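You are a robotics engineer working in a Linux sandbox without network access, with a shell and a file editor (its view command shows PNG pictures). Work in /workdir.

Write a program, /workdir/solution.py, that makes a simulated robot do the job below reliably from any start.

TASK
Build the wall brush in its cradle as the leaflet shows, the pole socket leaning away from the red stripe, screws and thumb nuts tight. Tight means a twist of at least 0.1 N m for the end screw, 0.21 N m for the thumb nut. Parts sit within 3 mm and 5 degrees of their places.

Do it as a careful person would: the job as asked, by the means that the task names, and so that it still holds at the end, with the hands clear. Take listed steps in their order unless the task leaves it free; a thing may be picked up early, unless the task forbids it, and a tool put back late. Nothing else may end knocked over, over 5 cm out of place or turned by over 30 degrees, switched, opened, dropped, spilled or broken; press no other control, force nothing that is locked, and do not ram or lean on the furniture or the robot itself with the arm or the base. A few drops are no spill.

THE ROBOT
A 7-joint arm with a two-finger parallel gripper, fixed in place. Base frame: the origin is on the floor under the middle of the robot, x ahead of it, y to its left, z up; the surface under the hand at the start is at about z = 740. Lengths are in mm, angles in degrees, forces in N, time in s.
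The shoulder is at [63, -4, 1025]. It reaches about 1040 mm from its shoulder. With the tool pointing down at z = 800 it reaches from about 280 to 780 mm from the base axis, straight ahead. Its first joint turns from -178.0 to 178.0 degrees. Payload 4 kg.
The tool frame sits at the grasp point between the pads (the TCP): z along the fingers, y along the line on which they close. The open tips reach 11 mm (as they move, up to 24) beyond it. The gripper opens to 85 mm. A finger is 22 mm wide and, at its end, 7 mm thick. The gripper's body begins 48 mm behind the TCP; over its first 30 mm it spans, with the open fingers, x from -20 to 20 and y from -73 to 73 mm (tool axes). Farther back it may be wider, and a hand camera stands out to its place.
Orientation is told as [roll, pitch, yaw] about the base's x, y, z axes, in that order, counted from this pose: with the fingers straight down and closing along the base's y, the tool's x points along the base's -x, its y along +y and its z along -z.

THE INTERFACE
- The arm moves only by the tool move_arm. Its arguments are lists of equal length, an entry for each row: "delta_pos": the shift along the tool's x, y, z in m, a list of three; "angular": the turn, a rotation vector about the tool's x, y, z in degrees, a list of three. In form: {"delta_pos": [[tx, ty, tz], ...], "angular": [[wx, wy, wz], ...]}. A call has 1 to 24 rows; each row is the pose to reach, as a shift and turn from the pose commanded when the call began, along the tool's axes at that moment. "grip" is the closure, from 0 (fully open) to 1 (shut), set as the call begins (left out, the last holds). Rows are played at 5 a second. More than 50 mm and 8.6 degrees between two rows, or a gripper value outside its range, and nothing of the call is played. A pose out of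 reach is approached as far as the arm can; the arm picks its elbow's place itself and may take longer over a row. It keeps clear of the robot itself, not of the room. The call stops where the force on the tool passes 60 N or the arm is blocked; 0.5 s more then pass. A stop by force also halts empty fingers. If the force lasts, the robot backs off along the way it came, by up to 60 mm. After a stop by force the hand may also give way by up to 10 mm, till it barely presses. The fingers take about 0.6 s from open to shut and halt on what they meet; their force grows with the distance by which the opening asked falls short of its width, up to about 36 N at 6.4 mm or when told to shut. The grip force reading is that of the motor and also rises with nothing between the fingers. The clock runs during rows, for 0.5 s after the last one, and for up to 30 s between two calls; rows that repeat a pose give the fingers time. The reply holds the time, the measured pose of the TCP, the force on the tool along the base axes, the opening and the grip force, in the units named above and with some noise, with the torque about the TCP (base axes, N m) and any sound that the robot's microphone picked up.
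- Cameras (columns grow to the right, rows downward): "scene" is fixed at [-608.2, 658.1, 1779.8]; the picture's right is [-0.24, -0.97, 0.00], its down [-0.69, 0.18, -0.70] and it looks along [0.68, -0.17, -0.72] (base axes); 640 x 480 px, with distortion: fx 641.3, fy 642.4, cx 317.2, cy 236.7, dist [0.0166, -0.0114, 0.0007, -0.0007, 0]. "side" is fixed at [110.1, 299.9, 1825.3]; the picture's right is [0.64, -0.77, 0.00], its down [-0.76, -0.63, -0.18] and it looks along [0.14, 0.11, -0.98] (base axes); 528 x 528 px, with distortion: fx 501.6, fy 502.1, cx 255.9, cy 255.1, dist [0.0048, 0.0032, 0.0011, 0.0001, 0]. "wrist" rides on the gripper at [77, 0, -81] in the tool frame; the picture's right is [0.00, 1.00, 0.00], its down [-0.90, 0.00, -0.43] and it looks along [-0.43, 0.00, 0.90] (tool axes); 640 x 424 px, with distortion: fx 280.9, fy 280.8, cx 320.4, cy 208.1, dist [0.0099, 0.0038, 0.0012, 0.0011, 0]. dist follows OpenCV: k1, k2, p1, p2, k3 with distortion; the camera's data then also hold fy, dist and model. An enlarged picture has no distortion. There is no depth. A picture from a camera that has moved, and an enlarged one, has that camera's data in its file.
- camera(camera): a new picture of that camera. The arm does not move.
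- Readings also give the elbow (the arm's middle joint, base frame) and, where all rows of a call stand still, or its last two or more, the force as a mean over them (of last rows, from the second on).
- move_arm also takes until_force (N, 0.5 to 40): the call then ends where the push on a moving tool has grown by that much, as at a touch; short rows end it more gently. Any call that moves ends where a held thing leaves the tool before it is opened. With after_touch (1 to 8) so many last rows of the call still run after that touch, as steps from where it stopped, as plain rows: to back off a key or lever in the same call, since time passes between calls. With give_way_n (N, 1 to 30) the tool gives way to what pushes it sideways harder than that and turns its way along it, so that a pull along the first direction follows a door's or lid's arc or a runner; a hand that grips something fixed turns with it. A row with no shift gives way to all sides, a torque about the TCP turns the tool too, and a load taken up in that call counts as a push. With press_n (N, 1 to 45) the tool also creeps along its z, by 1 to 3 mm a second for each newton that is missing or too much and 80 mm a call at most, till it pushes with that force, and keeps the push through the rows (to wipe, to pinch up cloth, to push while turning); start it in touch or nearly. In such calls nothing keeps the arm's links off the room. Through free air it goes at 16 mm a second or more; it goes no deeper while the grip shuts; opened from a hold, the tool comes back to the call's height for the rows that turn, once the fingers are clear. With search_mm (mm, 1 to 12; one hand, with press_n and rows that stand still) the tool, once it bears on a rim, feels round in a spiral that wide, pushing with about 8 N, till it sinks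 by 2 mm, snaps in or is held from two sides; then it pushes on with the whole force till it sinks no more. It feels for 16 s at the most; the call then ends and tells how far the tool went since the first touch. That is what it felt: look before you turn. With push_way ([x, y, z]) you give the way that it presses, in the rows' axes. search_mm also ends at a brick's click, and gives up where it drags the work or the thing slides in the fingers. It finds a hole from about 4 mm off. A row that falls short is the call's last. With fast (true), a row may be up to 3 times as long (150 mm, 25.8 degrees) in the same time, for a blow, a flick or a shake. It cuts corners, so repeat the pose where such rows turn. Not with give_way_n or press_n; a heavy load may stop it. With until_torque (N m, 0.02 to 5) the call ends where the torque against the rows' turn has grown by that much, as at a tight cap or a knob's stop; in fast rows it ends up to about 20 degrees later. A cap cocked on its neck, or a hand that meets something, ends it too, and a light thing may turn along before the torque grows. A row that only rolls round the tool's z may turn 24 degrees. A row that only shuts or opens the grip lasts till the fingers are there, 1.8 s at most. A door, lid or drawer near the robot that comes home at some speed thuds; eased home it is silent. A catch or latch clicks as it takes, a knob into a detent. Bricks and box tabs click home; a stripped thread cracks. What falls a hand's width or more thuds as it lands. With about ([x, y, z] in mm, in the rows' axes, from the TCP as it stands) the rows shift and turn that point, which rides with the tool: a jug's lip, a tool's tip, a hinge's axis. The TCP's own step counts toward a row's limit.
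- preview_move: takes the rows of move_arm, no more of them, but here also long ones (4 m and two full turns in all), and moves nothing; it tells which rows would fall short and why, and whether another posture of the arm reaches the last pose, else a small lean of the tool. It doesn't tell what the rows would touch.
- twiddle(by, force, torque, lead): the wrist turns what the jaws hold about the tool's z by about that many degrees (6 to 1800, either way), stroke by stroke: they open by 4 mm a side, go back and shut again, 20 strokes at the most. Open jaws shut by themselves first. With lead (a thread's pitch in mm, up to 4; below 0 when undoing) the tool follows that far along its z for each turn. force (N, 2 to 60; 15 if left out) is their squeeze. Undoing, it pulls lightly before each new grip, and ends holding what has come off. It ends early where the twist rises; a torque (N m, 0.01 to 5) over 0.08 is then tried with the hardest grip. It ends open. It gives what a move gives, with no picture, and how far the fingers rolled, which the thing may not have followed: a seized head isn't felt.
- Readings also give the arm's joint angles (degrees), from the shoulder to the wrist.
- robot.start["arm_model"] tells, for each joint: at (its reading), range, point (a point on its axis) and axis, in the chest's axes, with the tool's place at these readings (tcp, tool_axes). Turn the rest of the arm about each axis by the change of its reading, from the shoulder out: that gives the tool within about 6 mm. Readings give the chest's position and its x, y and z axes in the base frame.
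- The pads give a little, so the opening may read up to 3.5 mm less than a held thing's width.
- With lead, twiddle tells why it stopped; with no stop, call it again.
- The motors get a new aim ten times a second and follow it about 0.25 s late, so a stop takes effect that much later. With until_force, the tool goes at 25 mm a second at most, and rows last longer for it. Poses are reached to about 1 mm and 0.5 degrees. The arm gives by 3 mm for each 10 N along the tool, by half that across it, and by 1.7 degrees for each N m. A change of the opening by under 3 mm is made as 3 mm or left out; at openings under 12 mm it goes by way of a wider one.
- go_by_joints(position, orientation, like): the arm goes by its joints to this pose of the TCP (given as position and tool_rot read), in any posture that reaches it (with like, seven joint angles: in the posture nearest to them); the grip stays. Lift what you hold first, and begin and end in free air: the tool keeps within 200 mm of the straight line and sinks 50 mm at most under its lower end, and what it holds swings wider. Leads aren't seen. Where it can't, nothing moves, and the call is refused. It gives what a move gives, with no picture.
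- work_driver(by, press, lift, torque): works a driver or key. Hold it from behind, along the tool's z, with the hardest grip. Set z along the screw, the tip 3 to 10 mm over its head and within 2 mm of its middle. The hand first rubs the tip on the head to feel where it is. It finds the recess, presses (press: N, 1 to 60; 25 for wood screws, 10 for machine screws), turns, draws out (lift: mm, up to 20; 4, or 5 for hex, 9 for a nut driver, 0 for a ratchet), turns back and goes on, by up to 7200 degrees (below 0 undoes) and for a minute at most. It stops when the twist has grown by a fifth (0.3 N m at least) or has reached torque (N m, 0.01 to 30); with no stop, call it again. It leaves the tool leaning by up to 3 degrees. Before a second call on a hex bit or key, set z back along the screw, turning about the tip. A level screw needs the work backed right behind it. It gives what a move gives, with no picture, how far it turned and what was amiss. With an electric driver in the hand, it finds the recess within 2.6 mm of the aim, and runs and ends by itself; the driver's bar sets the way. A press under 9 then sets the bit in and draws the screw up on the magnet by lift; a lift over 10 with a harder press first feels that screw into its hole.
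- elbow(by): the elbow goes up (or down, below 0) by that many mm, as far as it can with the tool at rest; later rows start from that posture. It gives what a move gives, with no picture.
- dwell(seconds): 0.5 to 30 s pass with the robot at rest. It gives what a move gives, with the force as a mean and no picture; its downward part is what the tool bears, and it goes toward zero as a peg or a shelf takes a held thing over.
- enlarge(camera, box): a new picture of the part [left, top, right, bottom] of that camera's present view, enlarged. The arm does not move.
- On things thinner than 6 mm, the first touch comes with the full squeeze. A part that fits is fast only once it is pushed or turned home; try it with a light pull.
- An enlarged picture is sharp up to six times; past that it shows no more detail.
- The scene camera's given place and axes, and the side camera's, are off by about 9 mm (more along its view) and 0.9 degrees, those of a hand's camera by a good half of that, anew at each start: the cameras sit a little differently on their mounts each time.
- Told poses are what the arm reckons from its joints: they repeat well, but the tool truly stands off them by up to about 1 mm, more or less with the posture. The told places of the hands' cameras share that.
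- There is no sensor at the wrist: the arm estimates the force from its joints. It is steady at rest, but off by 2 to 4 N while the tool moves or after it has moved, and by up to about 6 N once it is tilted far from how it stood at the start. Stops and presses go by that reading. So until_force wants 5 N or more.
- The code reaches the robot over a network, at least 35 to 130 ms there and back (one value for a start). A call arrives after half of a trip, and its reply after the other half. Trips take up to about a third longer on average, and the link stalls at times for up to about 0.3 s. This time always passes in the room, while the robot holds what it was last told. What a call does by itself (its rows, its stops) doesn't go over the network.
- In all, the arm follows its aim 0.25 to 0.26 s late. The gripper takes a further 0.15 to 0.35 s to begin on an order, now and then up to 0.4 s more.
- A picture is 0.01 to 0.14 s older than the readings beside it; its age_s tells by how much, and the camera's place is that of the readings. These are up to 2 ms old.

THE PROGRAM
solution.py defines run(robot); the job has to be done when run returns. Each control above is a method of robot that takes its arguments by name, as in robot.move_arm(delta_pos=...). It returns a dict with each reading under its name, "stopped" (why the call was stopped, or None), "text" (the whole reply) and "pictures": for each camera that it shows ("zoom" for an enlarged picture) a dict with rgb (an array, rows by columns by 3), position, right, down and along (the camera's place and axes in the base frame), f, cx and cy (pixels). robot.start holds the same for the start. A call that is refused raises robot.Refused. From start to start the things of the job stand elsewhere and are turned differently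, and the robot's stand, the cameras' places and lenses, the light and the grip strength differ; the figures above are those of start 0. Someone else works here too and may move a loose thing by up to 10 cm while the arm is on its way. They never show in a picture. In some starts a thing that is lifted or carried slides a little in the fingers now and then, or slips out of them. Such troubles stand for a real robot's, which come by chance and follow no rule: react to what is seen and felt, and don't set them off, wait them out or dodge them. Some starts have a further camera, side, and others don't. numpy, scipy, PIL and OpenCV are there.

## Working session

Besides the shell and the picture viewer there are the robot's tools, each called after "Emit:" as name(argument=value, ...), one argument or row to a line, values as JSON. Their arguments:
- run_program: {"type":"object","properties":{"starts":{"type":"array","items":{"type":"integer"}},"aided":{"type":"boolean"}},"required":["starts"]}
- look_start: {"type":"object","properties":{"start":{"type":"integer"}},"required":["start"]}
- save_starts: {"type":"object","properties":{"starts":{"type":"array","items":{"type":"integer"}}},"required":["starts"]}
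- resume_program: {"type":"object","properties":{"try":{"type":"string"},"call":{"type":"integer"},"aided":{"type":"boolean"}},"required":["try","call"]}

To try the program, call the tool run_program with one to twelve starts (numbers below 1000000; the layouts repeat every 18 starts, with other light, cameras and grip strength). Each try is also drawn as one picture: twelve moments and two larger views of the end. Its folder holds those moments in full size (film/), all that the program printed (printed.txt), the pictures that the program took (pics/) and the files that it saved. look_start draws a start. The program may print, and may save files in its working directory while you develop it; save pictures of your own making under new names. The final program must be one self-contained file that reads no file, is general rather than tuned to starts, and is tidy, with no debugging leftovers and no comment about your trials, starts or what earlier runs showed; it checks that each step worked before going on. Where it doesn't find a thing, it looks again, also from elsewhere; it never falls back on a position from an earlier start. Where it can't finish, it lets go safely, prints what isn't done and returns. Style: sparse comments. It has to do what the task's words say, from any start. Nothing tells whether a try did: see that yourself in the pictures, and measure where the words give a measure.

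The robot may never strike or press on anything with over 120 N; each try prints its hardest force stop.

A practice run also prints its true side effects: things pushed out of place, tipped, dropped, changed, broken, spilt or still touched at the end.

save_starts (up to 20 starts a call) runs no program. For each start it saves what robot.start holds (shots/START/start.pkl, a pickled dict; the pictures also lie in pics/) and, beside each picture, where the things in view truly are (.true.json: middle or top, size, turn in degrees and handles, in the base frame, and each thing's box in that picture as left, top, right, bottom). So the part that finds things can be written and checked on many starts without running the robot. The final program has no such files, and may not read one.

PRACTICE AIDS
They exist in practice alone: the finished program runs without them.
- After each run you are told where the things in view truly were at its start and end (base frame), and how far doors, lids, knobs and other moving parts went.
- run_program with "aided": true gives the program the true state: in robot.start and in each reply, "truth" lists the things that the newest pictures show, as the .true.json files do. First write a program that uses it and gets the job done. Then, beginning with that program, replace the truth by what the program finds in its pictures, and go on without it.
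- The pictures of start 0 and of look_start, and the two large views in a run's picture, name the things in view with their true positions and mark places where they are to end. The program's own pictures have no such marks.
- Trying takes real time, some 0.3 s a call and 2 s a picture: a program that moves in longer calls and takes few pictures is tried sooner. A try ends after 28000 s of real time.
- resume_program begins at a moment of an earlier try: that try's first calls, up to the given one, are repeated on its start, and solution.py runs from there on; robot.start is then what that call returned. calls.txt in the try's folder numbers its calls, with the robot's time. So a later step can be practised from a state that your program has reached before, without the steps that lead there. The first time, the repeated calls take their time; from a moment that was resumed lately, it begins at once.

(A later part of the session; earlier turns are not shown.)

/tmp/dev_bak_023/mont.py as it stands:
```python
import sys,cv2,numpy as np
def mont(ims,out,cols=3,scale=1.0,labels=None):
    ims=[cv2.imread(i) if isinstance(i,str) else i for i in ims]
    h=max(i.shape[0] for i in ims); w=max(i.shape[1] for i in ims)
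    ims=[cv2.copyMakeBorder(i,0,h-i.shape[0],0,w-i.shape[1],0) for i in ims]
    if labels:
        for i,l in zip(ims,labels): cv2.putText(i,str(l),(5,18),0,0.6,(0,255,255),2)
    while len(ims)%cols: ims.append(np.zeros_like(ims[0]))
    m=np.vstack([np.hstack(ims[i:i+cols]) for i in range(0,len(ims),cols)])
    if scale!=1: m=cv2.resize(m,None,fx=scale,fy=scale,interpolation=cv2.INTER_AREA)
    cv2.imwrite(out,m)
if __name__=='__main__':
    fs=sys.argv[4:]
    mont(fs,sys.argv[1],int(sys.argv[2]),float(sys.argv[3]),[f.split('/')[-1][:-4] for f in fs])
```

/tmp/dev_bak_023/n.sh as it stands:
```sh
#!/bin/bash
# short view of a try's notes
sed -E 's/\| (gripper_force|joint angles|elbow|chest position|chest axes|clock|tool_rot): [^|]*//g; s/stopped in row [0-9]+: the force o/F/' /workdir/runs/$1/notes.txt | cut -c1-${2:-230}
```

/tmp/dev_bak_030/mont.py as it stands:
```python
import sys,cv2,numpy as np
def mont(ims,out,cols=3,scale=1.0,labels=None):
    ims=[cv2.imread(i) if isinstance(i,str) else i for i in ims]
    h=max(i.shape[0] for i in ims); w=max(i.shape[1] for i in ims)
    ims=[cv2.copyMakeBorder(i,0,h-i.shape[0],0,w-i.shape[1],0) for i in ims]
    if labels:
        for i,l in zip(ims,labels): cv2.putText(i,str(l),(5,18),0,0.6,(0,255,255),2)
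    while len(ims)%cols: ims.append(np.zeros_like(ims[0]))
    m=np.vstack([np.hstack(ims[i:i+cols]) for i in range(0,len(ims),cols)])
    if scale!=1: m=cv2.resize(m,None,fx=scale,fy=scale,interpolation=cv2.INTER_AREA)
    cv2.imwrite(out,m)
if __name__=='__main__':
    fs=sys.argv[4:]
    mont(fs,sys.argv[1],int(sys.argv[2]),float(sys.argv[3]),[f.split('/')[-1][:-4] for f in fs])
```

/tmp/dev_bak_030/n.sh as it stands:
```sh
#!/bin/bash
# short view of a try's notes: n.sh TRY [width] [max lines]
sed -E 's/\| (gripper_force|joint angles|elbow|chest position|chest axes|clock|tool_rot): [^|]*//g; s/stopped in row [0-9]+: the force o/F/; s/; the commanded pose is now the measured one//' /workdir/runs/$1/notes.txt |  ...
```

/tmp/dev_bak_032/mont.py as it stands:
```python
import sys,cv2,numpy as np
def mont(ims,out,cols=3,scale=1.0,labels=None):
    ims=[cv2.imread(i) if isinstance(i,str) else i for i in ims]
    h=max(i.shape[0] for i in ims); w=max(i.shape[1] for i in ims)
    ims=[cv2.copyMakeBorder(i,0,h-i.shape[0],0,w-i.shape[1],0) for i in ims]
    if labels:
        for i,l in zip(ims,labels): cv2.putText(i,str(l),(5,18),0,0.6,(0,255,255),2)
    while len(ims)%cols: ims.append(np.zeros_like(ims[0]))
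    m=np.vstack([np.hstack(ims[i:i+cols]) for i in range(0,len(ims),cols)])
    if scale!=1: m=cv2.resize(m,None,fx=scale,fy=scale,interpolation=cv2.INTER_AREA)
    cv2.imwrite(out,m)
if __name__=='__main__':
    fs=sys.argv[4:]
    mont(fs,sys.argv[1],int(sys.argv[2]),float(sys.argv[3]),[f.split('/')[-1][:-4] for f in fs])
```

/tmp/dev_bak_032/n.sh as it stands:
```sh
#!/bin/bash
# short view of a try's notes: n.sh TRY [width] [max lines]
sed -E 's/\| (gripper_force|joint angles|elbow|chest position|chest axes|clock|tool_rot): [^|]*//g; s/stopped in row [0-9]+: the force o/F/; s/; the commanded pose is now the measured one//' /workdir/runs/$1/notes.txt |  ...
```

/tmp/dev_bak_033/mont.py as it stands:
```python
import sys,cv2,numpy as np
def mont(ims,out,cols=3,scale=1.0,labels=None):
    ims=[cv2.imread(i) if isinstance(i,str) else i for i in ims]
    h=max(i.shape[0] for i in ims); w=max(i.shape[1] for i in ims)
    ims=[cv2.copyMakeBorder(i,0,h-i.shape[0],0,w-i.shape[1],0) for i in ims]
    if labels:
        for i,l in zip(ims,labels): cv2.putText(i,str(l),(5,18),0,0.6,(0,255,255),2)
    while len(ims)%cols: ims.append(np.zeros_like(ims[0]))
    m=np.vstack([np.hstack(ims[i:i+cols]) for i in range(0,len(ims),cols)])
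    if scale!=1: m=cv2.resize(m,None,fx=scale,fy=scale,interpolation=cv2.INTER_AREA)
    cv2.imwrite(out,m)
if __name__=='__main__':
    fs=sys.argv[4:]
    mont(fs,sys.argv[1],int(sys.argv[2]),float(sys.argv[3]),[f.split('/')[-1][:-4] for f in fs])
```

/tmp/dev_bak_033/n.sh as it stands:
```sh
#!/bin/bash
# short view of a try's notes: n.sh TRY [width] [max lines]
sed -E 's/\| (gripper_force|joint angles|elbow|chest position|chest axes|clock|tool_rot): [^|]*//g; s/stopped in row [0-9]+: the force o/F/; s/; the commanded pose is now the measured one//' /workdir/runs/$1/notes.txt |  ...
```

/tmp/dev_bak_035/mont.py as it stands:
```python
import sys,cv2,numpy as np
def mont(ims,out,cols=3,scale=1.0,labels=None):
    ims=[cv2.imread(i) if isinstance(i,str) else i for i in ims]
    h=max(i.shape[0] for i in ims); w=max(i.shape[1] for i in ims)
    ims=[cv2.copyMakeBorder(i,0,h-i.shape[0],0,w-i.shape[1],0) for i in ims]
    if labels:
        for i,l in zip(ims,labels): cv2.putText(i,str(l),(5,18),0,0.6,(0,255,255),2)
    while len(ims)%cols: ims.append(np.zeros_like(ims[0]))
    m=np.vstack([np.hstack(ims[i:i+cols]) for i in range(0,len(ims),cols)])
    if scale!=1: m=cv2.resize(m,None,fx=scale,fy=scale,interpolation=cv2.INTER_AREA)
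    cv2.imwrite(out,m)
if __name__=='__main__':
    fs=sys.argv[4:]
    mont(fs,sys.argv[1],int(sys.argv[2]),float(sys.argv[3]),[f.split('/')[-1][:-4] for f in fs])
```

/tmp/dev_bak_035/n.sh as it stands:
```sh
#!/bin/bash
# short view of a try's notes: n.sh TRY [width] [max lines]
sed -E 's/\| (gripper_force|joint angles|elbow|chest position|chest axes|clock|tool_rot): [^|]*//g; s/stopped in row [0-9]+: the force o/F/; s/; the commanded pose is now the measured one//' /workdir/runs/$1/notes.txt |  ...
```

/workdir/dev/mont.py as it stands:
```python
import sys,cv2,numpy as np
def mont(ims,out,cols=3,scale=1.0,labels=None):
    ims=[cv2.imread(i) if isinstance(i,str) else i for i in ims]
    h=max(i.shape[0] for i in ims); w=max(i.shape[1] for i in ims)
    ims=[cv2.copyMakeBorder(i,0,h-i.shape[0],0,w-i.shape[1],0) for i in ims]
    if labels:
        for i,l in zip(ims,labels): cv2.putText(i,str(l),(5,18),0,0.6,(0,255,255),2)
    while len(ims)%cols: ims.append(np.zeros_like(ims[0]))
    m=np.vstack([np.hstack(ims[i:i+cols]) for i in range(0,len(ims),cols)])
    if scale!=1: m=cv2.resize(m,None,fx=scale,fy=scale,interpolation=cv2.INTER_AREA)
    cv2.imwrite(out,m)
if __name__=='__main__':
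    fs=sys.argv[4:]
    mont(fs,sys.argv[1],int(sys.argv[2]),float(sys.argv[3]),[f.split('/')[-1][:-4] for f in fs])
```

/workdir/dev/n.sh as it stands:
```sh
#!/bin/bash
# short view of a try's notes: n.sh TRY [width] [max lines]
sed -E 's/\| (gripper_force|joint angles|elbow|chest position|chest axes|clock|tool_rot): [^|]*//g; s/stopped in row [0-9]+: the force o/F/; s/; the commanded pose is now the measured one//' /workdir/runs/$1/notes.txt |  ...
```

```bash
cd /workdir; cat dev/p4_parts.py
```

```text
# ---------------------------------------------------------------- the parts

def tinted(rgb, tint):
    """Which colours are of this tint; the table counts as (130, 100, 70)."""
    r, g, b = np.moveaxis(rgb + 1.0, -1, 0)
    grey = (b > 0.69 * r) & (b < 1.15 * r)
    brown = (b > 0.38 * r) & (b < 0.66 * r) & (r < 1.7 * g)
    return {'red': lambda: (r > 2.1 * g) & (r > 45),
            'blue': lambda: (b > 1.25 * r) & (b > 35),
            'yellow': lambda: (b < 0.53 * g) & (g > 55) & (r < 1.8 * g),
            'white': lambda: grey & (g > 118),
            'dark': lambda: grey & (g < 115),
            'grey': lambda: grey,
            'wood': lambda: brown & (g > 122),
            'table': lambda: brown & (g < 135),
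            'steel': lambda: np.clip(((g + b) / (r + 7) - 1.25) / 0.35, 0, 1)}[tint]()


def rectangle(length, width, x=0.0, y=0.0):
    return np.array([[1, 1], [-1, 1], [-1, -1], [1, -1]]) * [length / 2, width / 2] + [x, y]


def circle(diameter, x=0.0, y=0.0):
    return polar(diameter / 2, np.arange(0, 360, 15)).T + [x, y]


def lathe(*profile):
    """The corners of a round body, given by pairs of z and diameter."""
    return np.array([[*point, z] for z, diameter in profile for point in circle(diameter)])


def edge_points(polygon, z, side):
    """Points along the polygon, each followed by the direction that leads off the face."""
    rows = []
    for a, b in zip(polygon, np.roll(polygon, -1, 0)):
        length, along = norm(b - a), unit(b - a)
        steps = [length / 2] if length < 8 else np.linspace(2.5, length - 2.5, int(min(length / 1.8, 45)))
        rows += [[*(a + along * step), z, side * along[1], -side * along[0], 0] for step in steps]
    return np.array(rows)


class Shape:
    """A kind of part: the boxes that it fills, and its tinted top face or else the solids that make its outline."""

    def __init__(self, name, tint, top, outline, holes=(), boxes=None, period=180, veils=(), solids=()):
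        self.name, self.kind, self.rest, self.fallen = name, self, np.eye(4), []
        self.tint, self.top, self.patches, self.holes, self.period = tint, top, [outline], list(holes), period
        low, high = outline.min(0), outline.max(0)
        self.boxes = boxes or [box((low[0], high[0]), (low[1], high[1]), (0, top))]
        self.veils, self.solids = list(veils), solids
        self.radius = norm(outline).max()
        self.edges = np.concatenate([edge_points(outline, top, 1)] + [edge_points(hole, top, -1) for hole in holes])


class Fallen(Shape):
    """A part tipped over about x. Pinched across x at its spot, it is set down in the state that comes next.
    Its handles, each a point with a spin and a width, only serve to fetch it."""

    def __init__(self, kind, rest, solids, spot, width, following=None, veils=()):
        cloud = apply(rest, np.concatenate(solids))
        low, high = cloud.min(0), cloud.max(0)
        rest = shift(*-(low + high)[:2] / 2, -low[2]) @ rest
        solids = [apply(rest, solid) for solid in solids]
        tint = 'grey' if kind.tint in ('white', 'dark') and kind is not NUT else kind.tint
        super().__init__(f'fallen {kind.name}', tint, 0.65 * (high - low)[2], hull(np.concatenate(solids)), (),
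                         placed(rest, kind.boxes), 360, placed(rest, veils), solids)
        self.kind, self.rest, self.patches = kind, rest, [hull(solid) for solid in solids]
        self.spot, self.width, self.following = apply(rest, spot), width, following or kind
        self.righted, self.handles = self.following.rest @ inv(rest), []
        kind.fallen.append(self)


SCREW_HOLES, STUDS, WINDOWS = (-136, 136), (-54, 54), (-96, -48, 0, 48, 96)
TABLE_TOP, LEDGE = 740.0, 40.0
TUBE = shift(z=6) @ turn(x=-25)
TUBE_BOX = placed(TUBE, [box(15, 15, (0, 92))])
STUD_BOXES = [box((x - 4, x + 4), 4, (15, 35)) for x in STUDS]
POST_BOXES = [box((x * 125, x * 159), 34, (0, 49)) for x in (-1, 1)]
BOLT_BOXES = [box((x * 94, x * 106), (y * 30, y * 42), (8, 13)) for x in (-1, 1) for y in (-1, 1)]
BLOCK_BOXES = [box(23, 18, (38, 48)), box(20, 15, (26, 38)), box(18, 13, (0, 26))]
HANDLE_BOX = [box(16, 14, (84, 190))]
BLADE = np.array([[x * half, y, z] for z, half in ((0, 0.9), (6, 3), (9, 3)) for x in (-1, 1) for y in (-0.45, 0.45)])
SCREW_AXIS = shift(-13, 0, 2.3) @ turn(y=82)  # the lying screw's tip, with z toward its head

CRADLE = Shape('cradle', 'red', 8.4, rectangle(170, 18, y=-34), period=360, veils=POST_BOXES,
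               boxes=[box(165, 45, (0, 8))] + POST_BOXES + BOLT_BOXES)
FRAME = Shape('frame', 'blue', 12, rectangle(300, 50),
              [rectangle(41, 31, x) for x in WINDOWS] + [circle(6, x) for x in SCREW_HOLES])
BACK = Shape('back', 'blue', 15, rectangle(300, 50), [circle(6.8, x) for x in SCREW_HOLES], veils=STUD_BOXES,
             boxes=[box(150, 25, (0, 15))] + STUD_BOXES)
WHITE = Shape('white block', 'white', 48, rectangle(45.7, 35.7), boxes=BLOCK_BOXES)
BLACK = Shape('black block', 'dark', 48, rectangle(44.6, 34.7), boxes=BLOCK_BOXES)
YELLOW = Shape('yellow block', 'yellow', 48, rectangle(45.7, 35.7), boxes=BLOCK_BOXES)
SOCKET = Shape('socket', 'white', 7, rectangle(140, 44), [circle(9.6, x) for x in STUDS], period=360,
               veils=TUBE_BOX + [box(19, 21, (6, 24))], boxes=[box(70, 22, (0, 7))] + TUBE_BOX)
SOCKET_SOLIDS = corners(SOCKET.boxes[:1]) + [apply(TUBE, lathe((8, d), (z, d))) for z, d in ((17, 36), (92, 30))]
NUT = Shape('thumb nut', 'dark', 17, circle(27.6), [circle(9)], period=0)
SCREW = Shape('screw', 'steel', 4.5,
              np.array([[8, 2.3], [-13, 2.3], [-13, -2.3], [8, -2.3], [8, -4.6], [12.5, -4.6], [12.5, 4.6], [8, 4.6]]),
              period=360, boxes=placed(SCREW_AXIS, [box(3, 3, (0, 21)), box(5.5, 5.5, (21, 26))]),
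              solids=[apply(SCREW_AXIS, lathe((0, 3.6), (2, 5.9), (21, 5.9))),
                      apply(SCREW_AXIS, lathe((21, 10.8), (24.3, 10.8), (26, 8.6)))])
HEAD = Shape('screw head', 'steel', 0, circle(11), period=0, boxes=[box(5.5, 5.5, (-9, 0))], solids=[lathe((0, 8.6))])
UPRIGHT = Shape('upright screw', 'steel', 26, circle(10), period=0, solids=[lathe((26, 8.6))])
HEAD.kind, UPRIGHT.kind, UPRIGHT.rest, SCREW.fallen = SCREW, SCREW, inv(SCREW_AXIS), [UPRIGHT]
HOLE = Shape('screw hole', 'blue', 0, circle(11), period=0, solids=[lathe((0, 6.8))])
DRIVER = Shape('screwdriver', 'red', 180, circle(28), period=0, boxes=HANDLE_BOX + [box(3, 3, (0, 84))],
               solids=[lathe((85, 16), (90.4, 24.8), (108.6, 22)),
                       lathe((108.6, 22), (134, 30.4), (175, 30.4), (190, 12))])
BIT = Shape('bit', 'steel', 0, circle(12), veils=[box(4, 4, (28, 90))],
            solids=[BLADE, BLADE[:, [1, 0, 2]], lathe((9, 6), (40, 6))])
TOOL_BLOCK = Shape('tool block', 'wood', 70, rectangle(105, 70), veils=placed(shift(z=6), HANDLE_BOX))
SCREW_BLOCK = Shape('screw block', 'wood', 18, rectangle(80, 36))
REST = Shape('frame rest', 'dark', 12,
             np.array([[85, 9], [-85, 9], [-85, 30], [-95, 30], [-95, -30], [-85, -30], [-85, -9],
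                       [85, -9], [85, -30], [95, -30], [95, 30], [85, 30]], float),
             boxes=[box(85, 9, (0, 12)), box((85, 95), 30, (0, 12)), box((-95, -85), 30, (0, 12))])
LEAFLET = Shape('leaflet', 'white', 8, rectangle(420, 14, y=9), period=360,
                boxes=placed(turn(x=-30), [box(218, (-2, 10), (0, 310))]) + [box(218, (0, 195), (0, 6))])


def top_edges(solid):
    """The edge points of that face of a box, given by its corners, which looks up."""
    top = solid[np.argsort(solid[:, 2])[4:]]
    edges = edge_points(hull(top), 0, 1)
    plane = np.linalg.lstsq(top * [1, 1, 0] + UP, top[:, 2], rcond=None)[0]
    edges[:, 2] = (edges[:, :3] + UP) @ plane
    return edges


def add_fallen_shapes():
    for block in (WHITE, BLACK, YELLOW):
        solids, veils = corners(BLOCK_BOXES, -0.5 if block is BLACK else -0.15), [box(18, 13, (0, 36))]
        on_side = Fallen(block, turn(x=81), solids, (0, 0, 41), 46, veils=veils)
        Fallen(block, turn(x=81) @ turn(z=90), solids, (0, 0, 41), 36, veils=veils)
        Fallen(block, turn(x=180), solids, (0, 0, 35), 46, on_side, veils)
        for shape in block.fallen:
            cap, neck, axis = top_edges(shape.solids[0]), top_edges(shape.solids[1]), shape.rest[:3, 2]
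            shape.edges = np.r_[cap[cap[:, 3:] @ axis > -0.5], neck[np.abs(neck[:, 3:] @ axis) < 0.5]]
            shape.solids, shape.top = (), shape.edges[:, 2].min()
            bristles = apply(shape.rest, (0, 0, 13))
            across = [(bristles, 0, 25)] if axis[2] < 0 else [((x, 0, 15), 0, 49) for x in (-9, 0, 9)]
            shape.handles = [(bristles, 90, shape.width - 11)] + across
    solids = [lathe((5, 27.8), (17, 27.8)), lathe((0, 17.5), (5, 17.5))]
    on_rim = Fallen(NUT, turn(x=90), solids, (0, 0, 14), 28)
    collar_up = Fallen(NUT, turn(x=180), solids, (0, 0, 3.5), 28, on_rim)
    collar_up.solids, collar_up.period = (), 0
    collar_up.edges = np.r_[edge_points(circle(27.6), 12, 1), edge_points(circle(17.5), 17, 1)]
    for tilt in (-70, 116):
        Fallen(SOCKET, turn(x=tilt), SOCKET_SOLIDS, apply(TUBE, (0, 0, 45)), 30)
    Fallen(DRIVER, turn(x=88), DRIVER.solids, (0, 0, 142), 30)


add_fallen_shapes()
```

```bash
cd /workdir; cat dev/p7_bench.py
```

```text
# ---------------------------------------------------------------- looking about

def surround(point, radius):
    return np.asarray(point) + radius * np.r_[np.eye(3)[:2], -np.eye(3)[:2]]


class Bench:
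    """Knows what stands where, moves the hand between these things and looks for them."""

    def __init__(self, robot):
        self.arm = Arm(robot)
        self.eye = Eye(self.arm)
        self.things, self.lost, self.cradle, self.outline = [], [], None, None
        self.level, self.unknown = TABLE_TOP, TALLEST
        self.held, self.in_hand, self.sought = None, None, None
        self.arcs = itertools.islice(itertools.cycle(SURVEYS), 7)

    def others(self, *without):
        return [thing for thing in self.things if thing is not self.held and thing not in without]

    def obstacles(self, *without, sunk=0.0):
        return boxes_of(self.others(*without)) + [box(3000, 3000, (0, self.level + self.unknown - sunk))]

    @contextlib.contextmanager
    def wary(self, height):
        """Keeps the hand clear of unknown things of this height."""
        before, self.unknown = self.unknown, height
        try:
            yield
        finally:
            self.unknown = before

    def bulk(self):
        """Points on the hand and on what it holds."""
        points = np.r_[finger_points(round(self.arm.opening)), BODY_POINTS]
        if self.held:
            points = np.r_[points, skin(placed(self.in_hand, self.held.shape.boxes), 14)]
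        return points

    def travel(self, goal):
        self.arm.travel(goal, self.bulk(), self.obstacles())

    def view_of(self, shape, pose, margin=10.0):
        corners = skin(placed(pose, [(centre, half + margin) for centre, half in shape.boxes]), 40)
        return self.eye.look(corners)

    def vantage(self, point, away, skip=0):
        """A free pose from which the camera looks steeply down on the point."""
        arm, sight = self.arm, apply(turn(y=-18), UP)
        outward, now = bearing(point - arm.shoulder), yaw_and_lean(arm.pose)[0]
        choices = []
        for spin, out, side in itertools.product(range(-120, 121, 30), range(0, 50, 8), (-12, 0, 12)):
            yaw, lean = outward - 180 + spin, polar(out, outward) + polar(side, outward + 90)
            pose = tool_pose((0, 0, 0), yaw, lean)
            pose[:3, 3] = point - apply(pose, self.eye.mount[:3, 3] + away * sight)
            slant = np.degrees(np.arccos(-(pose[:3, :3] @ sight)[2]))
            choices.append((slant + 0.3 * norm(lean) + 0.06 * abs(wrap(yaw - now)), pose))
        poses = np.array([pose for _, pose in sorted(choices, key=lambda choice: choice[0])])
        points, boxes = self.bulk(), self.obstacles()
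        for back in (0, 70, 140):
            stands = poses @ shift(*-back * sight)
            free = (pose for pose in stands[arm.slack(stands) > 3] if arm.clearance(pose, points, boxes)[0] > 25)
            for pose in itertools.islice(free, skip, None):
                return pose
        raise Trouble('there is no place to look from')

    def survey(self, radius, side, fine=False):
        """Pictures of the whole table, taken along an arc; a fine survey adds enlarged ones."""
        arm, views = self.arm, []
        bearings = self.middle + np.linspace(-42, 58, 7) * -np.sign(side)
        if abs(wrap(bearing(arm.pose[:3, 3] - arm.shoulder) - bearings[0])) > 50:
            bearings = bearings[::-1]
        for angle in bearings:
            pose = tool_pose([*(arm.shoulder[:2] + polar(radius, angle)), self.level + 340], angle + side)
            self.travel(pose)
            for y in (-300, 300) * fine:
                views.append(self.eye.look(apply(pose, [[-20, y, 340], [160, y, 340], [70, 0, 340]])))
            views.append(self.eye.look(apply(pose, [[160, -350, 340], [160, 350, 340], [-200, 0, 340]])))
        return views

    def get_bearings(self):
        """Finds the cradle, calibrates the camera on its stripe and charts the table."""
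        arm, scene = self.arm, self.arm.robot.start['pictures']['scene']
        rgb, camera = scene['rgb'].astype(float), camera_pose(scene)
        rows, cols = np.nonzero((rgb[..., 2] > 1.5 * rgb[..., 0]) & (rgb[..., 2] > 40))
        rays = np.c_[cols - scene['cx'], rows - scene['cy'], np.full(len(rows), scene['f'])] @ camera[:3, :3].T
        blue = camera[:3, 3] + rays * ((self.level + 15 - camera[2, 3]) / rays[:, 2:]) - arm.shoulder
        blue = blue[norm(blue[:, :2]) < 950]
        self.middle = bearing(np.median(blue, 0) if len(blue) > 50 else arm.pose[:3, 3] - arm.shoulder)
        arm.line(shift(z=max(self.level + 350 - arm.pose[2, 3], 1)) @ arm.pose)
        arm.raise_elbow()
        arm.mend_posture()
        for radius, side in SURVEYS:
            self.things, self.unknown, self.eye.error = [], TALLEST, np.eye(4)
            views = self.survey(radius, side)
            self.eye.balance_on(views)
            plan = Plan(shift(*arm.shoulder[:2], self.level) @ turn(z=self.middle - 90) @ shift(y=560), (600, 380), 3)
            try:
                cradle = find_cradle(plan, views)
                self.things = [Thing(LEAFLET, find_leaflet(cradle, views)),
                               Thing(DRIVER, plan.match(DRIVER, views)[0][1])]
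                self.unknown = 100.0
                cradle = self.calibrate(cradle)
            except Trouble as trouble:
                print(f'{trouble}; looking again')
                continue
            self.cradle, self.level = Thing(CRADLE, cradle, built=True), cradle[2, 3]
            self.things, self.unknown = [self.cradle], 0.0
            self.chart(views, first=True)
            return self.loose(DRIVER)
        raise Trouble('the cradle was not found')

    def calibrate(self, cradle):
        stripe, views = apply(cradle, [0, -34, 8]), []
        facing = bearing(stripe - self.arm.shoulder) - 180
        for spin, x, y, height in [(135, 0, 0, 160), (90, 0, -140, 160), (90, 0, 140, 160), (45, 0, 0, 160),
                                   (0, -110, 0, 130), (-45, 0, 0, 160), (-90, 0, 0, 260), (-135, 0, 0, 160)]:
            pose = tool_pose(stripe, facing + spin) @ shift(-x, -y, -height)
            if self.arm.slack(pose)[0] > 1 and self.arm.clearance(pose, self.bulk(), self.obstacles())[0] > 15:
                self.travel(pose)
                views.append(self.eye.look(apply(cradle, [[x, y, 8] for x in (-125, 125) for y in (-60, 45)])))
        guesses = np.random.default_rng(0).normal(0, [3, 3, 4, 0.3, 0.3, 0, 5, 5, 0, 0, 0, 0.5], (12, 12))
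        (self.eye.error, cradle), share = best_of(fit_stripe(self.eye, views, cradle, guess) for guess in guesses)
        note('calibrated', untwist(self.eye.error), untwist(cradle), share, len(views))  #dev
        if share < 0.88 or len(views) < 4:
            raise Trouble('the stripe was not seen well')
        return cradle

    def count(self, kind):
        return sum(thing.shape.kind is kind for thing in self.things)

    def misses(self, kind, pose):
        """How often this kind of thing was sought here in vain."""
        return sum(lost.shape.kind is kind and norm((lost.pose - pose)[:2, 3]) < 25 for lost in self.lost)

    def chart(self, views, first=False):
        """Replaces what is known of the loose things by what these pictures show."""
        cradle = self.cradle.pose
        self.outline = find_table(cradle, views, self.arm.shoulder)
        self.things = [thing for thing in self.things if thing.built or thing is self.held]
        self.things.append(Thing(LEAFLET, find_leaflet(cradle, views)))
        for fallen, least in [(False, 0.4)] if first else [(False, 0.62), (True, 0.55), (False, 0.4)]:
            for kind in STOCK:
                if kind is DRIVER and not fallen:
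                    self.chart_driver(views, first)
                elif self.count(kind) < STOCK[kind] and not (fallen and kind is SCREW):
                    self.chart_kind(kind, kind.fallen if fallen else [kind], views, least)

    def chart_driver(self, views, first):
        if self.count(TOOL_BLOCK) and not self.count(DRIVER):
            hole = self.loose(TOOL_BLOCK).pose @ DRIVER_HOLE
            if first or not handle_missing(hole, views):
                self.things.append(Thing(DRIVER, hole))

    def chart_kind(self, kind, shapes, views, least):
        plan = Plan(self.cradle.pose @ shift(y=-20), (620, 330), 3 if kind.radius > 20 else 2)
        found = [(mark - 0.15 * self.misses(kind, pose), Thing(shape, pose)) for shape in shapes
                 for mark, pose in spot(shape, plan, views, self.others(), self.outline, STOCK[kind] + 3)]
        found.sort(key=lambda item: -item[0])
        note('chart', kind.name, len(shapes), [round(mark, 2) for mark, _ in found[:5]], *[err(t.shape, t.pose) for _, t in found[:STOCK[kind] - self.count(kind)]])  #dev
        for mark, thing in found:
            sure = mark > least * (0.6 if kind is SCREW else 1)
            if sure and self.count(kind) < STOCK[kind] and not self.is_twin(thing):
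                self.things.append(thing)

    def is_twin(self, thing):
        """Whether a known thing of the same kind is at this place already."""
        return any(norm(other.place - thing.place) < min(thing.shape.radius, 25)
                   for other in self.others() if other.shape.kind is thing.shape.kind)

    def chart_anew(self, reason):
        arc = next(self.arcs, None)
        if not arc:
            raise Trouble(reason)
        with self.wary(200):
            self.chart(self.survey(*arc, fine=True))

    def loose(self, kind):
        """The nearest thing of this kind that is not built in yet."""
        while not (found := [thing for thing in self.things if thing.shape.kind is kind and not thing.built]):
            self.chart_anew(f'no {kind.name} was found')
        return min(found, key=lambda thing: norm(thing.place - self.cradle.place))

    def sight(self, thing):
        """Looks at a loose thing from here; True if it is about where it was thought to be."""
        if thing.shape is DRIVER:
            return self.sight_driver(thing)
        view = self.view_of(thing.shape, thing.pose)
        pose, mark = refine(thing.shape, thing.pose, [view], boxes_of(self.others(thing)))
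        note('sight', thing.shape.name, mark, untwist(inv(thing.pose) @ pose), err(thing.shape, pose), show=(view, thing.shape, pose))  #dev
        if mark > 0.45:
            thing.pose = pose
        return mark > 0.45

    def sight_driver(self, driver):
        """Looks at the tool block; True if the screwdriver stands in it."""
        if not self.sight(self.loose(TOOL_BLOCK)):
            return False
        driver.pose = self.loose(TOOL_BLOCK).pose @ DRIVER_HOLE
        view = self.eye.look(apply(driver.pose, lathe((84, 50), (190, 50))))
        pose, share = fit(DRIVER, driver.pose, [view], (1, 1, 1, 1.5, 1.5, 0.02), (8, 5, 2, 1))
        note('standing', share, untwist(inv(driver.pose) @ pose), err(DRIVER, pose), show=(view, DRIVER, pose))  #dev
        return share > 0.25

    def ranked(self, kind, spotter):
        """What the spotter finds of this kind, upright or fallen, as (mark, thing), best first."""
        found = [(mark + 0.08 * (shape is kind) - 0.08 * max(self.misses(kind, pose) - 1, 0), Thing(shape, pose))
                 for shape in states(kind) for mark, pose in spotter(shape)]
        found = sorted((item for item in found if not self.is_twin(item[1])), key=lambda item: -item[0])
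        note('ranked', spotter.__qualname__.split('.')[1], [(round(mark, 2), states(kind).index(thing.shape), thing.place.round(), round(slope(thing.pose))) for mark, thing in found[:3]], found and err(found[0][1].shape, found[0][1].pose), show=found and (self.eye.last, found[0][1].shape, found[0][1].pose))  #dev
        return found

    def on_table(self, kind, middle, reach, views, count):
        return self.ranked(kind, lambda shape: spot(shape, plan_around(shape, middle, reach), views, self.others(),
                                                    self.outline, count))

    def on_things(self, kind, middle, reach, views):
        return self.ranked(kind, lambda shape: spot_perched(shape, middle, reach, views, self.others(), self.outline))

    def look_down(self, point, away, radius, unknown, skip=0, aside=0.0):
        """A picture from above, the hand keeping clear of unknown things of this height."""
        with self.wary(unknown):
            self.travel(self.vantage(point + aside * self.cradle.pose[:3, :2].sum(1), away, skip))
        return self.eye.look(surround(point, radius))

    def inspect(self, kind, middle, reach):
        """Looks from two sides for a part within reach of the middle, on the table or resting on other things."""
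        size = reach + kind.radius + 25 * (kind is DRIVER)
        if kind in (SCREW, DRIVER, TOOL_BLOCK):
            view = self.look_down(middle, 160 + 1.3 * size, size + 12, 100 if kind is TOOL_BLOCK else 50)
            found = self.on_table(kind, middle, reach, [view], 1)
        else:
            point = middle + UP * reach / 2
            views = [self.look_down(point, 200 + 0.6 * size, size + 12, 70, aside=aside) for aside in (-42, 42)]
            found = self.on_table(kind, middle, reach, views, 2)
            if not found or found[0][0] < 0.75:
                found += self.on_things(kind, middle, reach, views)
        mark, thing = max(found or [(0, None)], key=lambda item: item[0])
        return thing if mark > (0.45 if kind is SCREW else 0.53) else None

    def perched_screw(self, middle):
        """Looks for a screw on top of the things round the middle, and sideways under the brush."""
        x, y, _ = apply(inv(self.cradle.pose), middle)
        point = apply(self.cradle.pose, [x, np.copysign(max(abs(y), 55), y), 30])
        view = self.look_down(point, 250, 115, 100)
        for score, pose in spot_on_tops(view, self.others())[:3]:
            pose, mark = refine(SCREW, pose, [self.view_of(SCREW, pose, 20)]) if score > 0.33 else (pose, 0)
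            note('on top', score, mark, pose[:3, 3], err(SCREW, pose), show=(self.eye.last, SCREW, pose))  #dev
            if score * mark > 0.33 + 0.1 * self.misses(SCREW, pose):
                return Thing(SCREW, pose)
        return None

    def seek(self, kind, middle, skip):
        """Looks over the table round the middle, then closely at the likeliest places."""
        away, unknown = {DRIVER: (440, 200), TOOL_BLOCK: (440, 100)}.get(kind, (340, 100))
        view, tried = self.look_down(middle, away, 140 + kind.radius, unknown, skip), []
        for mark, thing in self.on_table(kind, middle, 145, [view], 4):
            if mark > 0.85 and not kind.fallen:
                return thing
            place = np.r_[thing.place[:2], self.level]
            likely = mark > (0.28 if kind is SCREW else 0.45)
            if likely and len(tried) < 2 and all(norm(place - old) > 25 for old in tried):
                tried.append(place)
                if found := self.inspect(kind, place, 25):
                    return found
        return None

    def search(self, thing):
        """Looks round the place from which a thing has gone; it is forgotten if it is not there."""
        kind, middle, gone = thing.shape.kind, np.r_[thing.place[:2], self.level], Thing(thing.shape, thing.pose)
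        self.things.remove(thing)
        try:
            found = (self.seek(kind, middle, 0)
                     or (self.perched_screw(middle) if kind is SCREW else self.inspect(kind, middle, 90))
                     or self.seek(kind, middle, 9))
        finally:
            self.lost.append(gone)
        if found:
            thing.found_again = found.shape is thing.shape and gap(found.pose, thing.pose)[0] < 3
            thing.shape, thing.pose = found.shape, found.pose
            self.things.append(thing)
```

```bash
cd /workdir; dev/n.sh 036_start93 220 1000 | awk '$1>=296 && $1<=308'; dev/n.sh 036_start97 200 1000 | awk '$1>=320' | grep -v " step " | head -120
```

```text
296 DROP screw [132.3   2.4 111.5] [564.9 307.1 851.5]
296 TROUBLE the screw at 136 mm it slipped from the fingers 
299 ranked on_table [(0.31, 1, array([411., 157., 740.]), 0), (-0.07, 0, array([467., 212., 740.]), 0), (-0.35, 0, array([416., 257., 740.]), 0)] [true [147.8 148.1  74.7] y145 t0]
301 ranked on_table [(-0.13, 0, array([445., 172., 740.]), 0)] [true [115.1 133.2  66.7] y-57 t0]
304 on top 0.57 0.34 [557.4 305.6 807. ] [true [ 1.5 -0.6  7.7] y-65 t0]
305 on top 0.38 0.30 [697.1 313.7 757. ] [true [-138.1   -8.7   57.7] y120 t0]
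305 on top 0.13 0 [513.  367.3 807. ] [true [ 45.9 -62.3   7.7] y7 t0]
307 ranked on_table [(-0.22, 0, array([686., 319., 740.]), 0), (np.float64(-0.43), 0, array([421., 314., 740.]), 0)] [true [-125.9  -13.6   66.7] y-57 t0]
307 == done recovery 523.60 74
308 head 0.63 [-2.1 -4.6  0.   0.   0.   0. ]
308 == done the screw at 136 mm 523.60 75
308 plan socket (41, 16, array([   0. ,   27.9,   65.8,   28.9,  -20.8, -140.9]))
320 sound heard: thud
322 ranked on_table [(0.85, 0, array([633., 265., 740.]), 0), (0.41, 0, array([620., 290., 740.]), 0)] [true [ 1.  -0.9 -1.7] y0 t88]
325 ranked on_table [(0.73, 0, array([635., 264., 740.]), 2)] [true [-0.5  0.2 -0.8] y0 t88]
325 == done recovery 579.00 81
325 plan fallen screwdriver (68, 8, array([ -0. , -20.2,  23.1,  49.8,  49.8, -79.7]))
329 sight fallen screwdriver 0.77 [ 0.  -1.1  0.2 -1.2 -0.   0.2] [true [-0.2 -0.6 -0.1] y-0 t88]
332 pick fallen screwdriver 31.20 30.10 [ 0.5 -1.5 -2.8] [ 0.1 -0.3  0.2 -0.   0.1  0.1]
333 TROUBLE tightening the screw at 136 mm it slipped from the fingers 
336 ranked on_table [(0.82, 0, array([633., 266., 740.]), 0)] [true [ 1.6 -1.4 -1.6] y0 t88]
338 ranked on_table [(0.75, 0, array([634., 265., 740.]), 2)] [true [ 0.4  0.  -0.6] y0 t88]
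338 == done recovery 604.10 86
338 plan fallen screwdriver (67, 8, array([ -0. , -19.6,  24.2,  46.7,  46.7, -80.9]))
346 sight fallen screwdriver 0.72 [ 0.5 -1.6  0.2  0.8  0.   0.3] [true [ 1.4 -1.4 -1.5] y-0 t88]
349 pick fallen screwdriver 31.20 29.60 [0.2 1.9 1.2] [ 0.1 -0.2  0.3 -0.1 -0.1  0. ]
356 lower fallen screwdriver F [ 4.9 -2.1  1.3] [-0.3 -0.2  2.7  0.5 -0.2  0.1]
358 plan fallen screwdriver (22, 16, array([ -0. , -16.6,  28. ,  34.4,  34.4, -85.1]))
361 sight fallen screwdriver 0.70 [-2.8 -0.2  0.1 -3.2  0.  -0.2] [true [-0.5  0.4  0.5] y-0 t88]
364 pick fallen screwdriver 31.20 29.80 [ 2.2 -1.9 -0.7] [ 0.1  0.1 -0.4  0.1  0.3  0.2]
369 sight tool block 1.00 [ 1.1 -1.1  0.  -0.  -0.  -0.1] [true [-0.3  0.5  0. ] y1 t0]
374 bit 0.78 [ 0.2  4.3  0.   0.  -0.   6.8] tip [101.3   0.2 117.6] [true [ 0.7 -3.9  0.5] y-0 t3]
378 lower screwdriver None [0.1 1.3 3.7] [ 0.8 -0.8 -0.2 -0.3 -0.3  0.2]
381 sight tool block 1.00 [-0.5 -0.2  0.  -0.   0.   0.1] [true [-0.3  1.  -0. ] y1 t0]
382 standing 0.53 [-0.2  1.3 -2.   3.1 -3.5  0. ] [true [-1.3  6.1  2.3] y0 t1]
382 plan screwdriver (0, 16, array([  0.,   0., 154.,   0.,   0.,   0.]))
387 sight tool block 0.80 [-0.1  0.8 -0.  -0.   0.   0.1] [true [ 0.5  0.8 -0. ] y0 t0]
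388 standing 0.70 [-1.8 -0.1  3.4  0.5  0.5 -0. ] [true [ 0.1  0.1 -3.4] y0 t1]
391 pick screwdriver 27.00 29.40 [ 1.2 -0.4 -0.2] [ 0.2 -0.3  0.1 -0.1  0.  -0.2]
403 bit 0.63 [-0.2  0.2  0.  -0.  -0.  17.7] tip [  0.    0.2 153.6] [true [-0.5  0.6  0.1] y0 t1]
405 bit 0.61 [ 0.1  0.1 -0.   0.  -0.  14. ] tip [ -0.1   0.2 153.6] [true [-1.1  0.5  0.4] y0 t0]
406 head 0.81 [0.5 0.7 0.  0.  0.  0. ]
417 bit 0.60 [ 0.2 -0.   0.  -0.  -0.   7.3] tip [ -0.3   0.2 153.6] [true [-0.8  1.2 -0.4] y0 t0]
418 head 0.81 [ 0.1 -0.4 -0.   0.   0.   0. ]
429 bit 0.65 [0.1 0.  0.  0.  0.  8.3] tip [ -0.4   0.2 153.6] [true [-0.8  1.4 -0.1] y0 t0]
430 head 0.81 [ 0.5 -0.7  0.   0.   0.   0. ]
442 bit 0.64 [ 0.1  0.   0.  -0.  -0.   8.2] tip [ -0.4   0.3 153.6] [true [-0.7  0.8 -0.3] y0 t1]
443 head 0.80 [-0.6 -0.4  0.   0.   0.   0. ]
454 bit 0.60 [ 0.6 -0.1  0.   0.  -0.   9.8] tip [ -1.    0.2 153.6] [true [-1.3  1.4 -0.5] y0 t1]
455 head 0.81 [ 0.2 -0.2  0.   0.   0.   0. ]
469 bit 0.56 [-0.1  0.   0.  -0.  -0.   2.3] tip [ -1.    0.2 153.6] [true [-0.7  1.  -0.3] y0 t1]
470 head 0.80 [-0.  -0.1  0.   0.   0.   0. ]
490 bit 0.57 [ 0.2  0.  -0.   0.  -0.  10.8] tip [ -1.1   0.3 153.6] [true [-1.1  0.2 -0.5] y-0 t1]
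491 head 0.81 [-0.3  0.3  0.   0.   0.   0. ]
512 bit 0.67 [-0.7 -0.   0.   0.  -0.  16.7] tip [ -0.4   0.2 153.6] [true [0.2 0.1 0.7] y0 t0]
513 head 0.81 [-0.8  0.8  0.   0.   0.   0. ]
522 == done tightening the screw at 136 mm 927.10 97
529 sight tool block 0.77 [-0.4 -0.   0.  -0.   0.   0. ] [true [ 0.6  1.1 -0. ] y0 t0]
534 bit 0.40 [-0.8  0.1  0.   0.   0.  17. ] tip [  0.3   0.3 153.5] [true [ 0.6  0.5 -0.2] y0 t0]
535 bit 0.61 [-26.7   0.5   0.   -0.   -0.   -7.9] tip [ 26.2   0.7 153.5] [true [11.7 23.9 -0.1] y-0 t0]
547 lower screwdriver Fn [ 0.2 -0.1 -0.2] [ 0.1  0.2 59.7  0.4  0.2  0. ]
548 feel clock: 982.4 | position: [707.2, 11.0, 961.3] | joints allow a turn about the tool's z of: [80.0, -310.0] | the tool went since the first touch: [-0.8, 0.5, -0.2] 
554 lower screwdriver Fn [ 1.4 -1.1 -0.2] [-0.2  0.4 59.6 -0.   0.1  0.3]
555 feel clock: 1007.4 | position: [701.2, 11.0, 960.9] | joints allow a turn about the tool's z of: [80.0, -310.0] | the tool went since the first touch: [-5.4, 0.3, -0.4] 
556 TROUBLE putting the screwdriver back the screwdriver did not go home 
559 sight tool block 0.86 [ 1.4 -0.1 -0.  -0.   0.  -0.1] [true [-0.  -0.2 -0. ] y1 t0]
564 bit 0.10 [-2.2  1.3 -0.  -0.  -0.   4.6] tip [ 27.6   2.  148.7] [true [ 6.2 10.7 -1.2] y-0 t10]
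565 bit 0.25 [26.6 -0.5  0.  -0.  -0.   3.7] tip [ -0.8   0.2 153.6] [true [ -7.3 -14.8  -1.9] y0 t10]
569 lower screwdriver Fn [ 0.6 -1.3 -1.2] [-1.   0.3 64.1  0.3  0.4 -0.2]
570 feel clock: 1044.1 | position: [710.1, 11.4, 961.1] | joints allow a turn about the tool's z of: [80.0, -310.0] | the tool went since the first touch: [1.9, 0.1, -0.2] 
574 lower screwdriver Fn [ 1.4 -0.8 -0.2] [ 0.2  0.1 63.5  0.1 -0.3  0.1]
575 feel clock: 1066.4 | position: [704.7, 16.9, 959.9] | joints allow a turn about the tool's z of: [80.0, -310.0] | the tool went since the first touch: [-2.7, 4.5, -1.2] 
576 TROUBLE recovering the screwdriver did not go home 
579 sight tool block 0.89 [-0.2  0.  -0.  -0.   0.   0.1] [true [ 0.1  0.  -0. ] y-0 t0]
584 bit 0.07 [-0.1  0.1  0.   0.   0.  -1.9] tip [ 25.3   0.8 147.5] [true [ 5.4 10.5 -2.7] y-0 t13]
585 bit 0.61 [-30.3  -0.4   0.   -0.    0.    0.5] tip [ 55.1   0.2 142.3] [true [17.5 38.2 -2.6] y-0 t13]
589 lower screwdriver None [4.5 1.  2.6] [-0.8  0.4 -3.4 -0.   0.1 -0.3]
592 sight tool block 0.67 [ 0.3  0.1  0.  -0.   0.  -0.1] [true [ 0.1 -0.3 -0. ] y-0 t0]
593 standing 0.05 [ 1.2  0.4  0.1 -0.6  4.6  0. ] [true [ 15.6  27.2 -18.8] y-0 t87]
593 TROUBLE recovering the screwdriver does not stand in its block 
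596 ranked on_table [(0.15, 0, array([732.,  69., 740.]), 0), (0.14, 0, array([669., -39., 740.]), 0), (0.1, 0, array([654.,   0., 740.]), 0)] [true [-23.7 -59.8  68.2] y0 t87]
598 ranked on_table [(0.24, 0, array([729.,  61., 740.]), 0)] [true [ 30.7 -38.9  68.2] y-0 t87]
600 ranked on_table [(0.26, 0, array([663., -31., 740.]), 0), (0.21, 0, array([641.,   1., 740.]), 0), (0.19, 0, array([636., -12., 740.]), 0)] [true [102.   61.1  68.2] y-0 t87]
600 == done recovery 1104.80 102
632 chart tool block 1 [0.19, 0.15, 0.15, 0.13] 
632 chart socket 1 [0.88, 0.43, 0.42, 0.23] [true [0.5 0.6 0.3] y0 t0]
632 chart frame rest 1 [0.82, 0.42, 0.42, 0.35] 
632 chart screw block 1 [0.85, 0.49, 0.45, 0.23] 
632 chart thumb nut 1 [0.83, 0.8, 0.17, 0.15, 0.15] [true [0.5 0.1 0.5] y-0 t0] [true [-0.2  0.4  0.5] y0 t0]
632 chart tool block 0 []
632 chart screwdriver 1 [np.float64(0.21), np.float64(0.21)] 
632 chart tool block 1 [0.23, 0.2, 0.12, 0.1] 
662 chart tool block 1 [0.17, 0.15, 0.14, 0.14] [true [  65.3 -115.5    0. ] y-59 t0]
662 chart socket 1 [0.81, 0.43, 0.4, 0.24] [true [-0.  -0.1  0.3] y0 t0]
662 chart frame rest 1 [0.78, 0.42, 0.41, 0.32] 
662 chart screw block 1 [0.89, 0.55, 0.51, 0.32] 
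662 chart thumb nut 1 [0.84, 0.8, 0.18, 0.16, 0.15] [true [ 0.2 -0.1  0.5] y0 t0] [true [-0.8  0.2  0.5] y-0 t0]
662 chart tool block 0 []
662 chart screwdriver 1 [np.float64(0.25), np.float64(0.25), np.float64(0.21), np.float64(0.14)] [true [26.8 47.7 67.8] y0 t87]
662 chart tool block 1 [0.25, 0.22, 0.11, 0.11] [true [104.4 -82.    0. ] y20 t0]
662 END ['putting the screwdriver back', 'the socket']
```

```bash
cd /workdir; for s in 110 113 116 118 121 123 124; do echo -n "$s: "; grep " bit " runs/036_start$s/notes.txt | awk '{printf "%s ", $3}'; echo; done; for d in runs/032_*; do echo -n "$d: "; grep " bit " $d/notes.txt | awk '{printf "%s ", $3}'; echo; done;  python3 dev/mont.py /tmp/m.png 3 0.7 runs/036_start97/fit_0512_bit.jpg runs/036_start97/fit_0534_bit.jpg runs/036_start97/fit_0535_bit.jpg runs/036_start97/fit_0564_bit.jpg runs/036_start97/fit_0565_bit.jpg runs/036_start97/fit_0374_bit.jpg
```

```text
110: 0.75 0.65 0.63 0.68 0.68 0.67 0.68 0.64 0.64 0.72 0.67 0.74 0.75 0.69 0.74 0.75 0.57 
113: 0.75 0.65 0.68 0.69 0.71 0.67 0.65 0.64 0.63 0.61 0.63 0.67 0.68 0.67 0.69 0.66 0.58 
116: 0.72 0.60 0.64 0.69 0.68 0.69 0.61 0.64 0.72 0.71 0.68 0.59 0.57 0.62 0.57 0.65 0.64 
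118: 0.75 0.70 0.72 0.67 0.65 0.65 0.71 0.64 0.69 0.68 0.70 0.72 0.68 0.72 0.72 0.60 0.72 0.66 
121: 0.72 0.63 0.67 0.62 0.63 0.61 0.65 0.65 0.74 0.76 0.72 0.70 0.73 0.70 0.74 0.74 0.72 0.51 
123: 0.75 0.63 0.64 0.62 0.62 0.66 0.64 0.68 0.73 0.71 0.68 0.73 0.72 0.71 0.75 0.74 0.56 
124: 0.78 0.69 0.69 0.67 0.68 0.64 0.63 0.67 0.67 0.71 0.74 0.69 0.67 0.63 0.68 0.69 0.66 0.54 
runs/032_start56: 
runs/032_start58: 0.71 0.65 0.65 0.63 0.69 0.65 0.65 0.66 0.65 0.72 0.68 0.74 0.69 0.72 0.74 0.73 0.50 
runs/032_start59: 0.78 0.64 0.69 0.66 0.63 0.65 0.70 0.72 0.69 0.65 0.71 0.65 0.56 0.64 0.65 0.73 0.71 0.65 0.51 
runs/032_start62: 
runs/032_start63: 0.78 0.73 0.71 0.75 0.66 0.72 0.66 0.70 0.71 0.69 0.63 0.62 0.71 0.59 0.63 0.68 0.67 0.69 
runs/032_start64: 0.73 0.69 0.69 0.66 0.67 0.65 0.67 0.68 0.65 0.69 0.63 0.63 0.62 0.61 0.66 0.67 0.64 0.68 
runs/032_start65: 0.78 0.75 0.74 0.66 0.68 0.70 0.67 0.63 0.75 0.77 0.68 0.73 0.74 0.75 0.67 0.72 0.66 
runs/032_start67: 0.76 0.71 0.66 0.69 0.67 0.69 0.76 0.62 0.68 0.68 0.69 0.71 0.72 0.73 0.75 0.77 0.76 0.74 0.79 0.53 
runs/032_start68: 
runs/032_start70: 0.69 0.69 0.67 0.60 0.62 0.64 0.65 0.63 0.66 0.63 0.57 0.58 0.64 0.61 0.61 0.66 0.45 
runs/032_start71: 0.74 0.73 0.73 0.69 0.67 0.70 0.70 0.74 0.75 0.73 0.68 0.69 0.73 0.73 0.70 0.65 0.72 0.71 0.62 
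runs/032_start72: 0.71 0.59 0.64 0.65 0.62 0.67 0.68 0.68 0.69 0.67 0.70 0.64 0.72 0.71 0.68 0.70 0.69 0.65 0.52 
```

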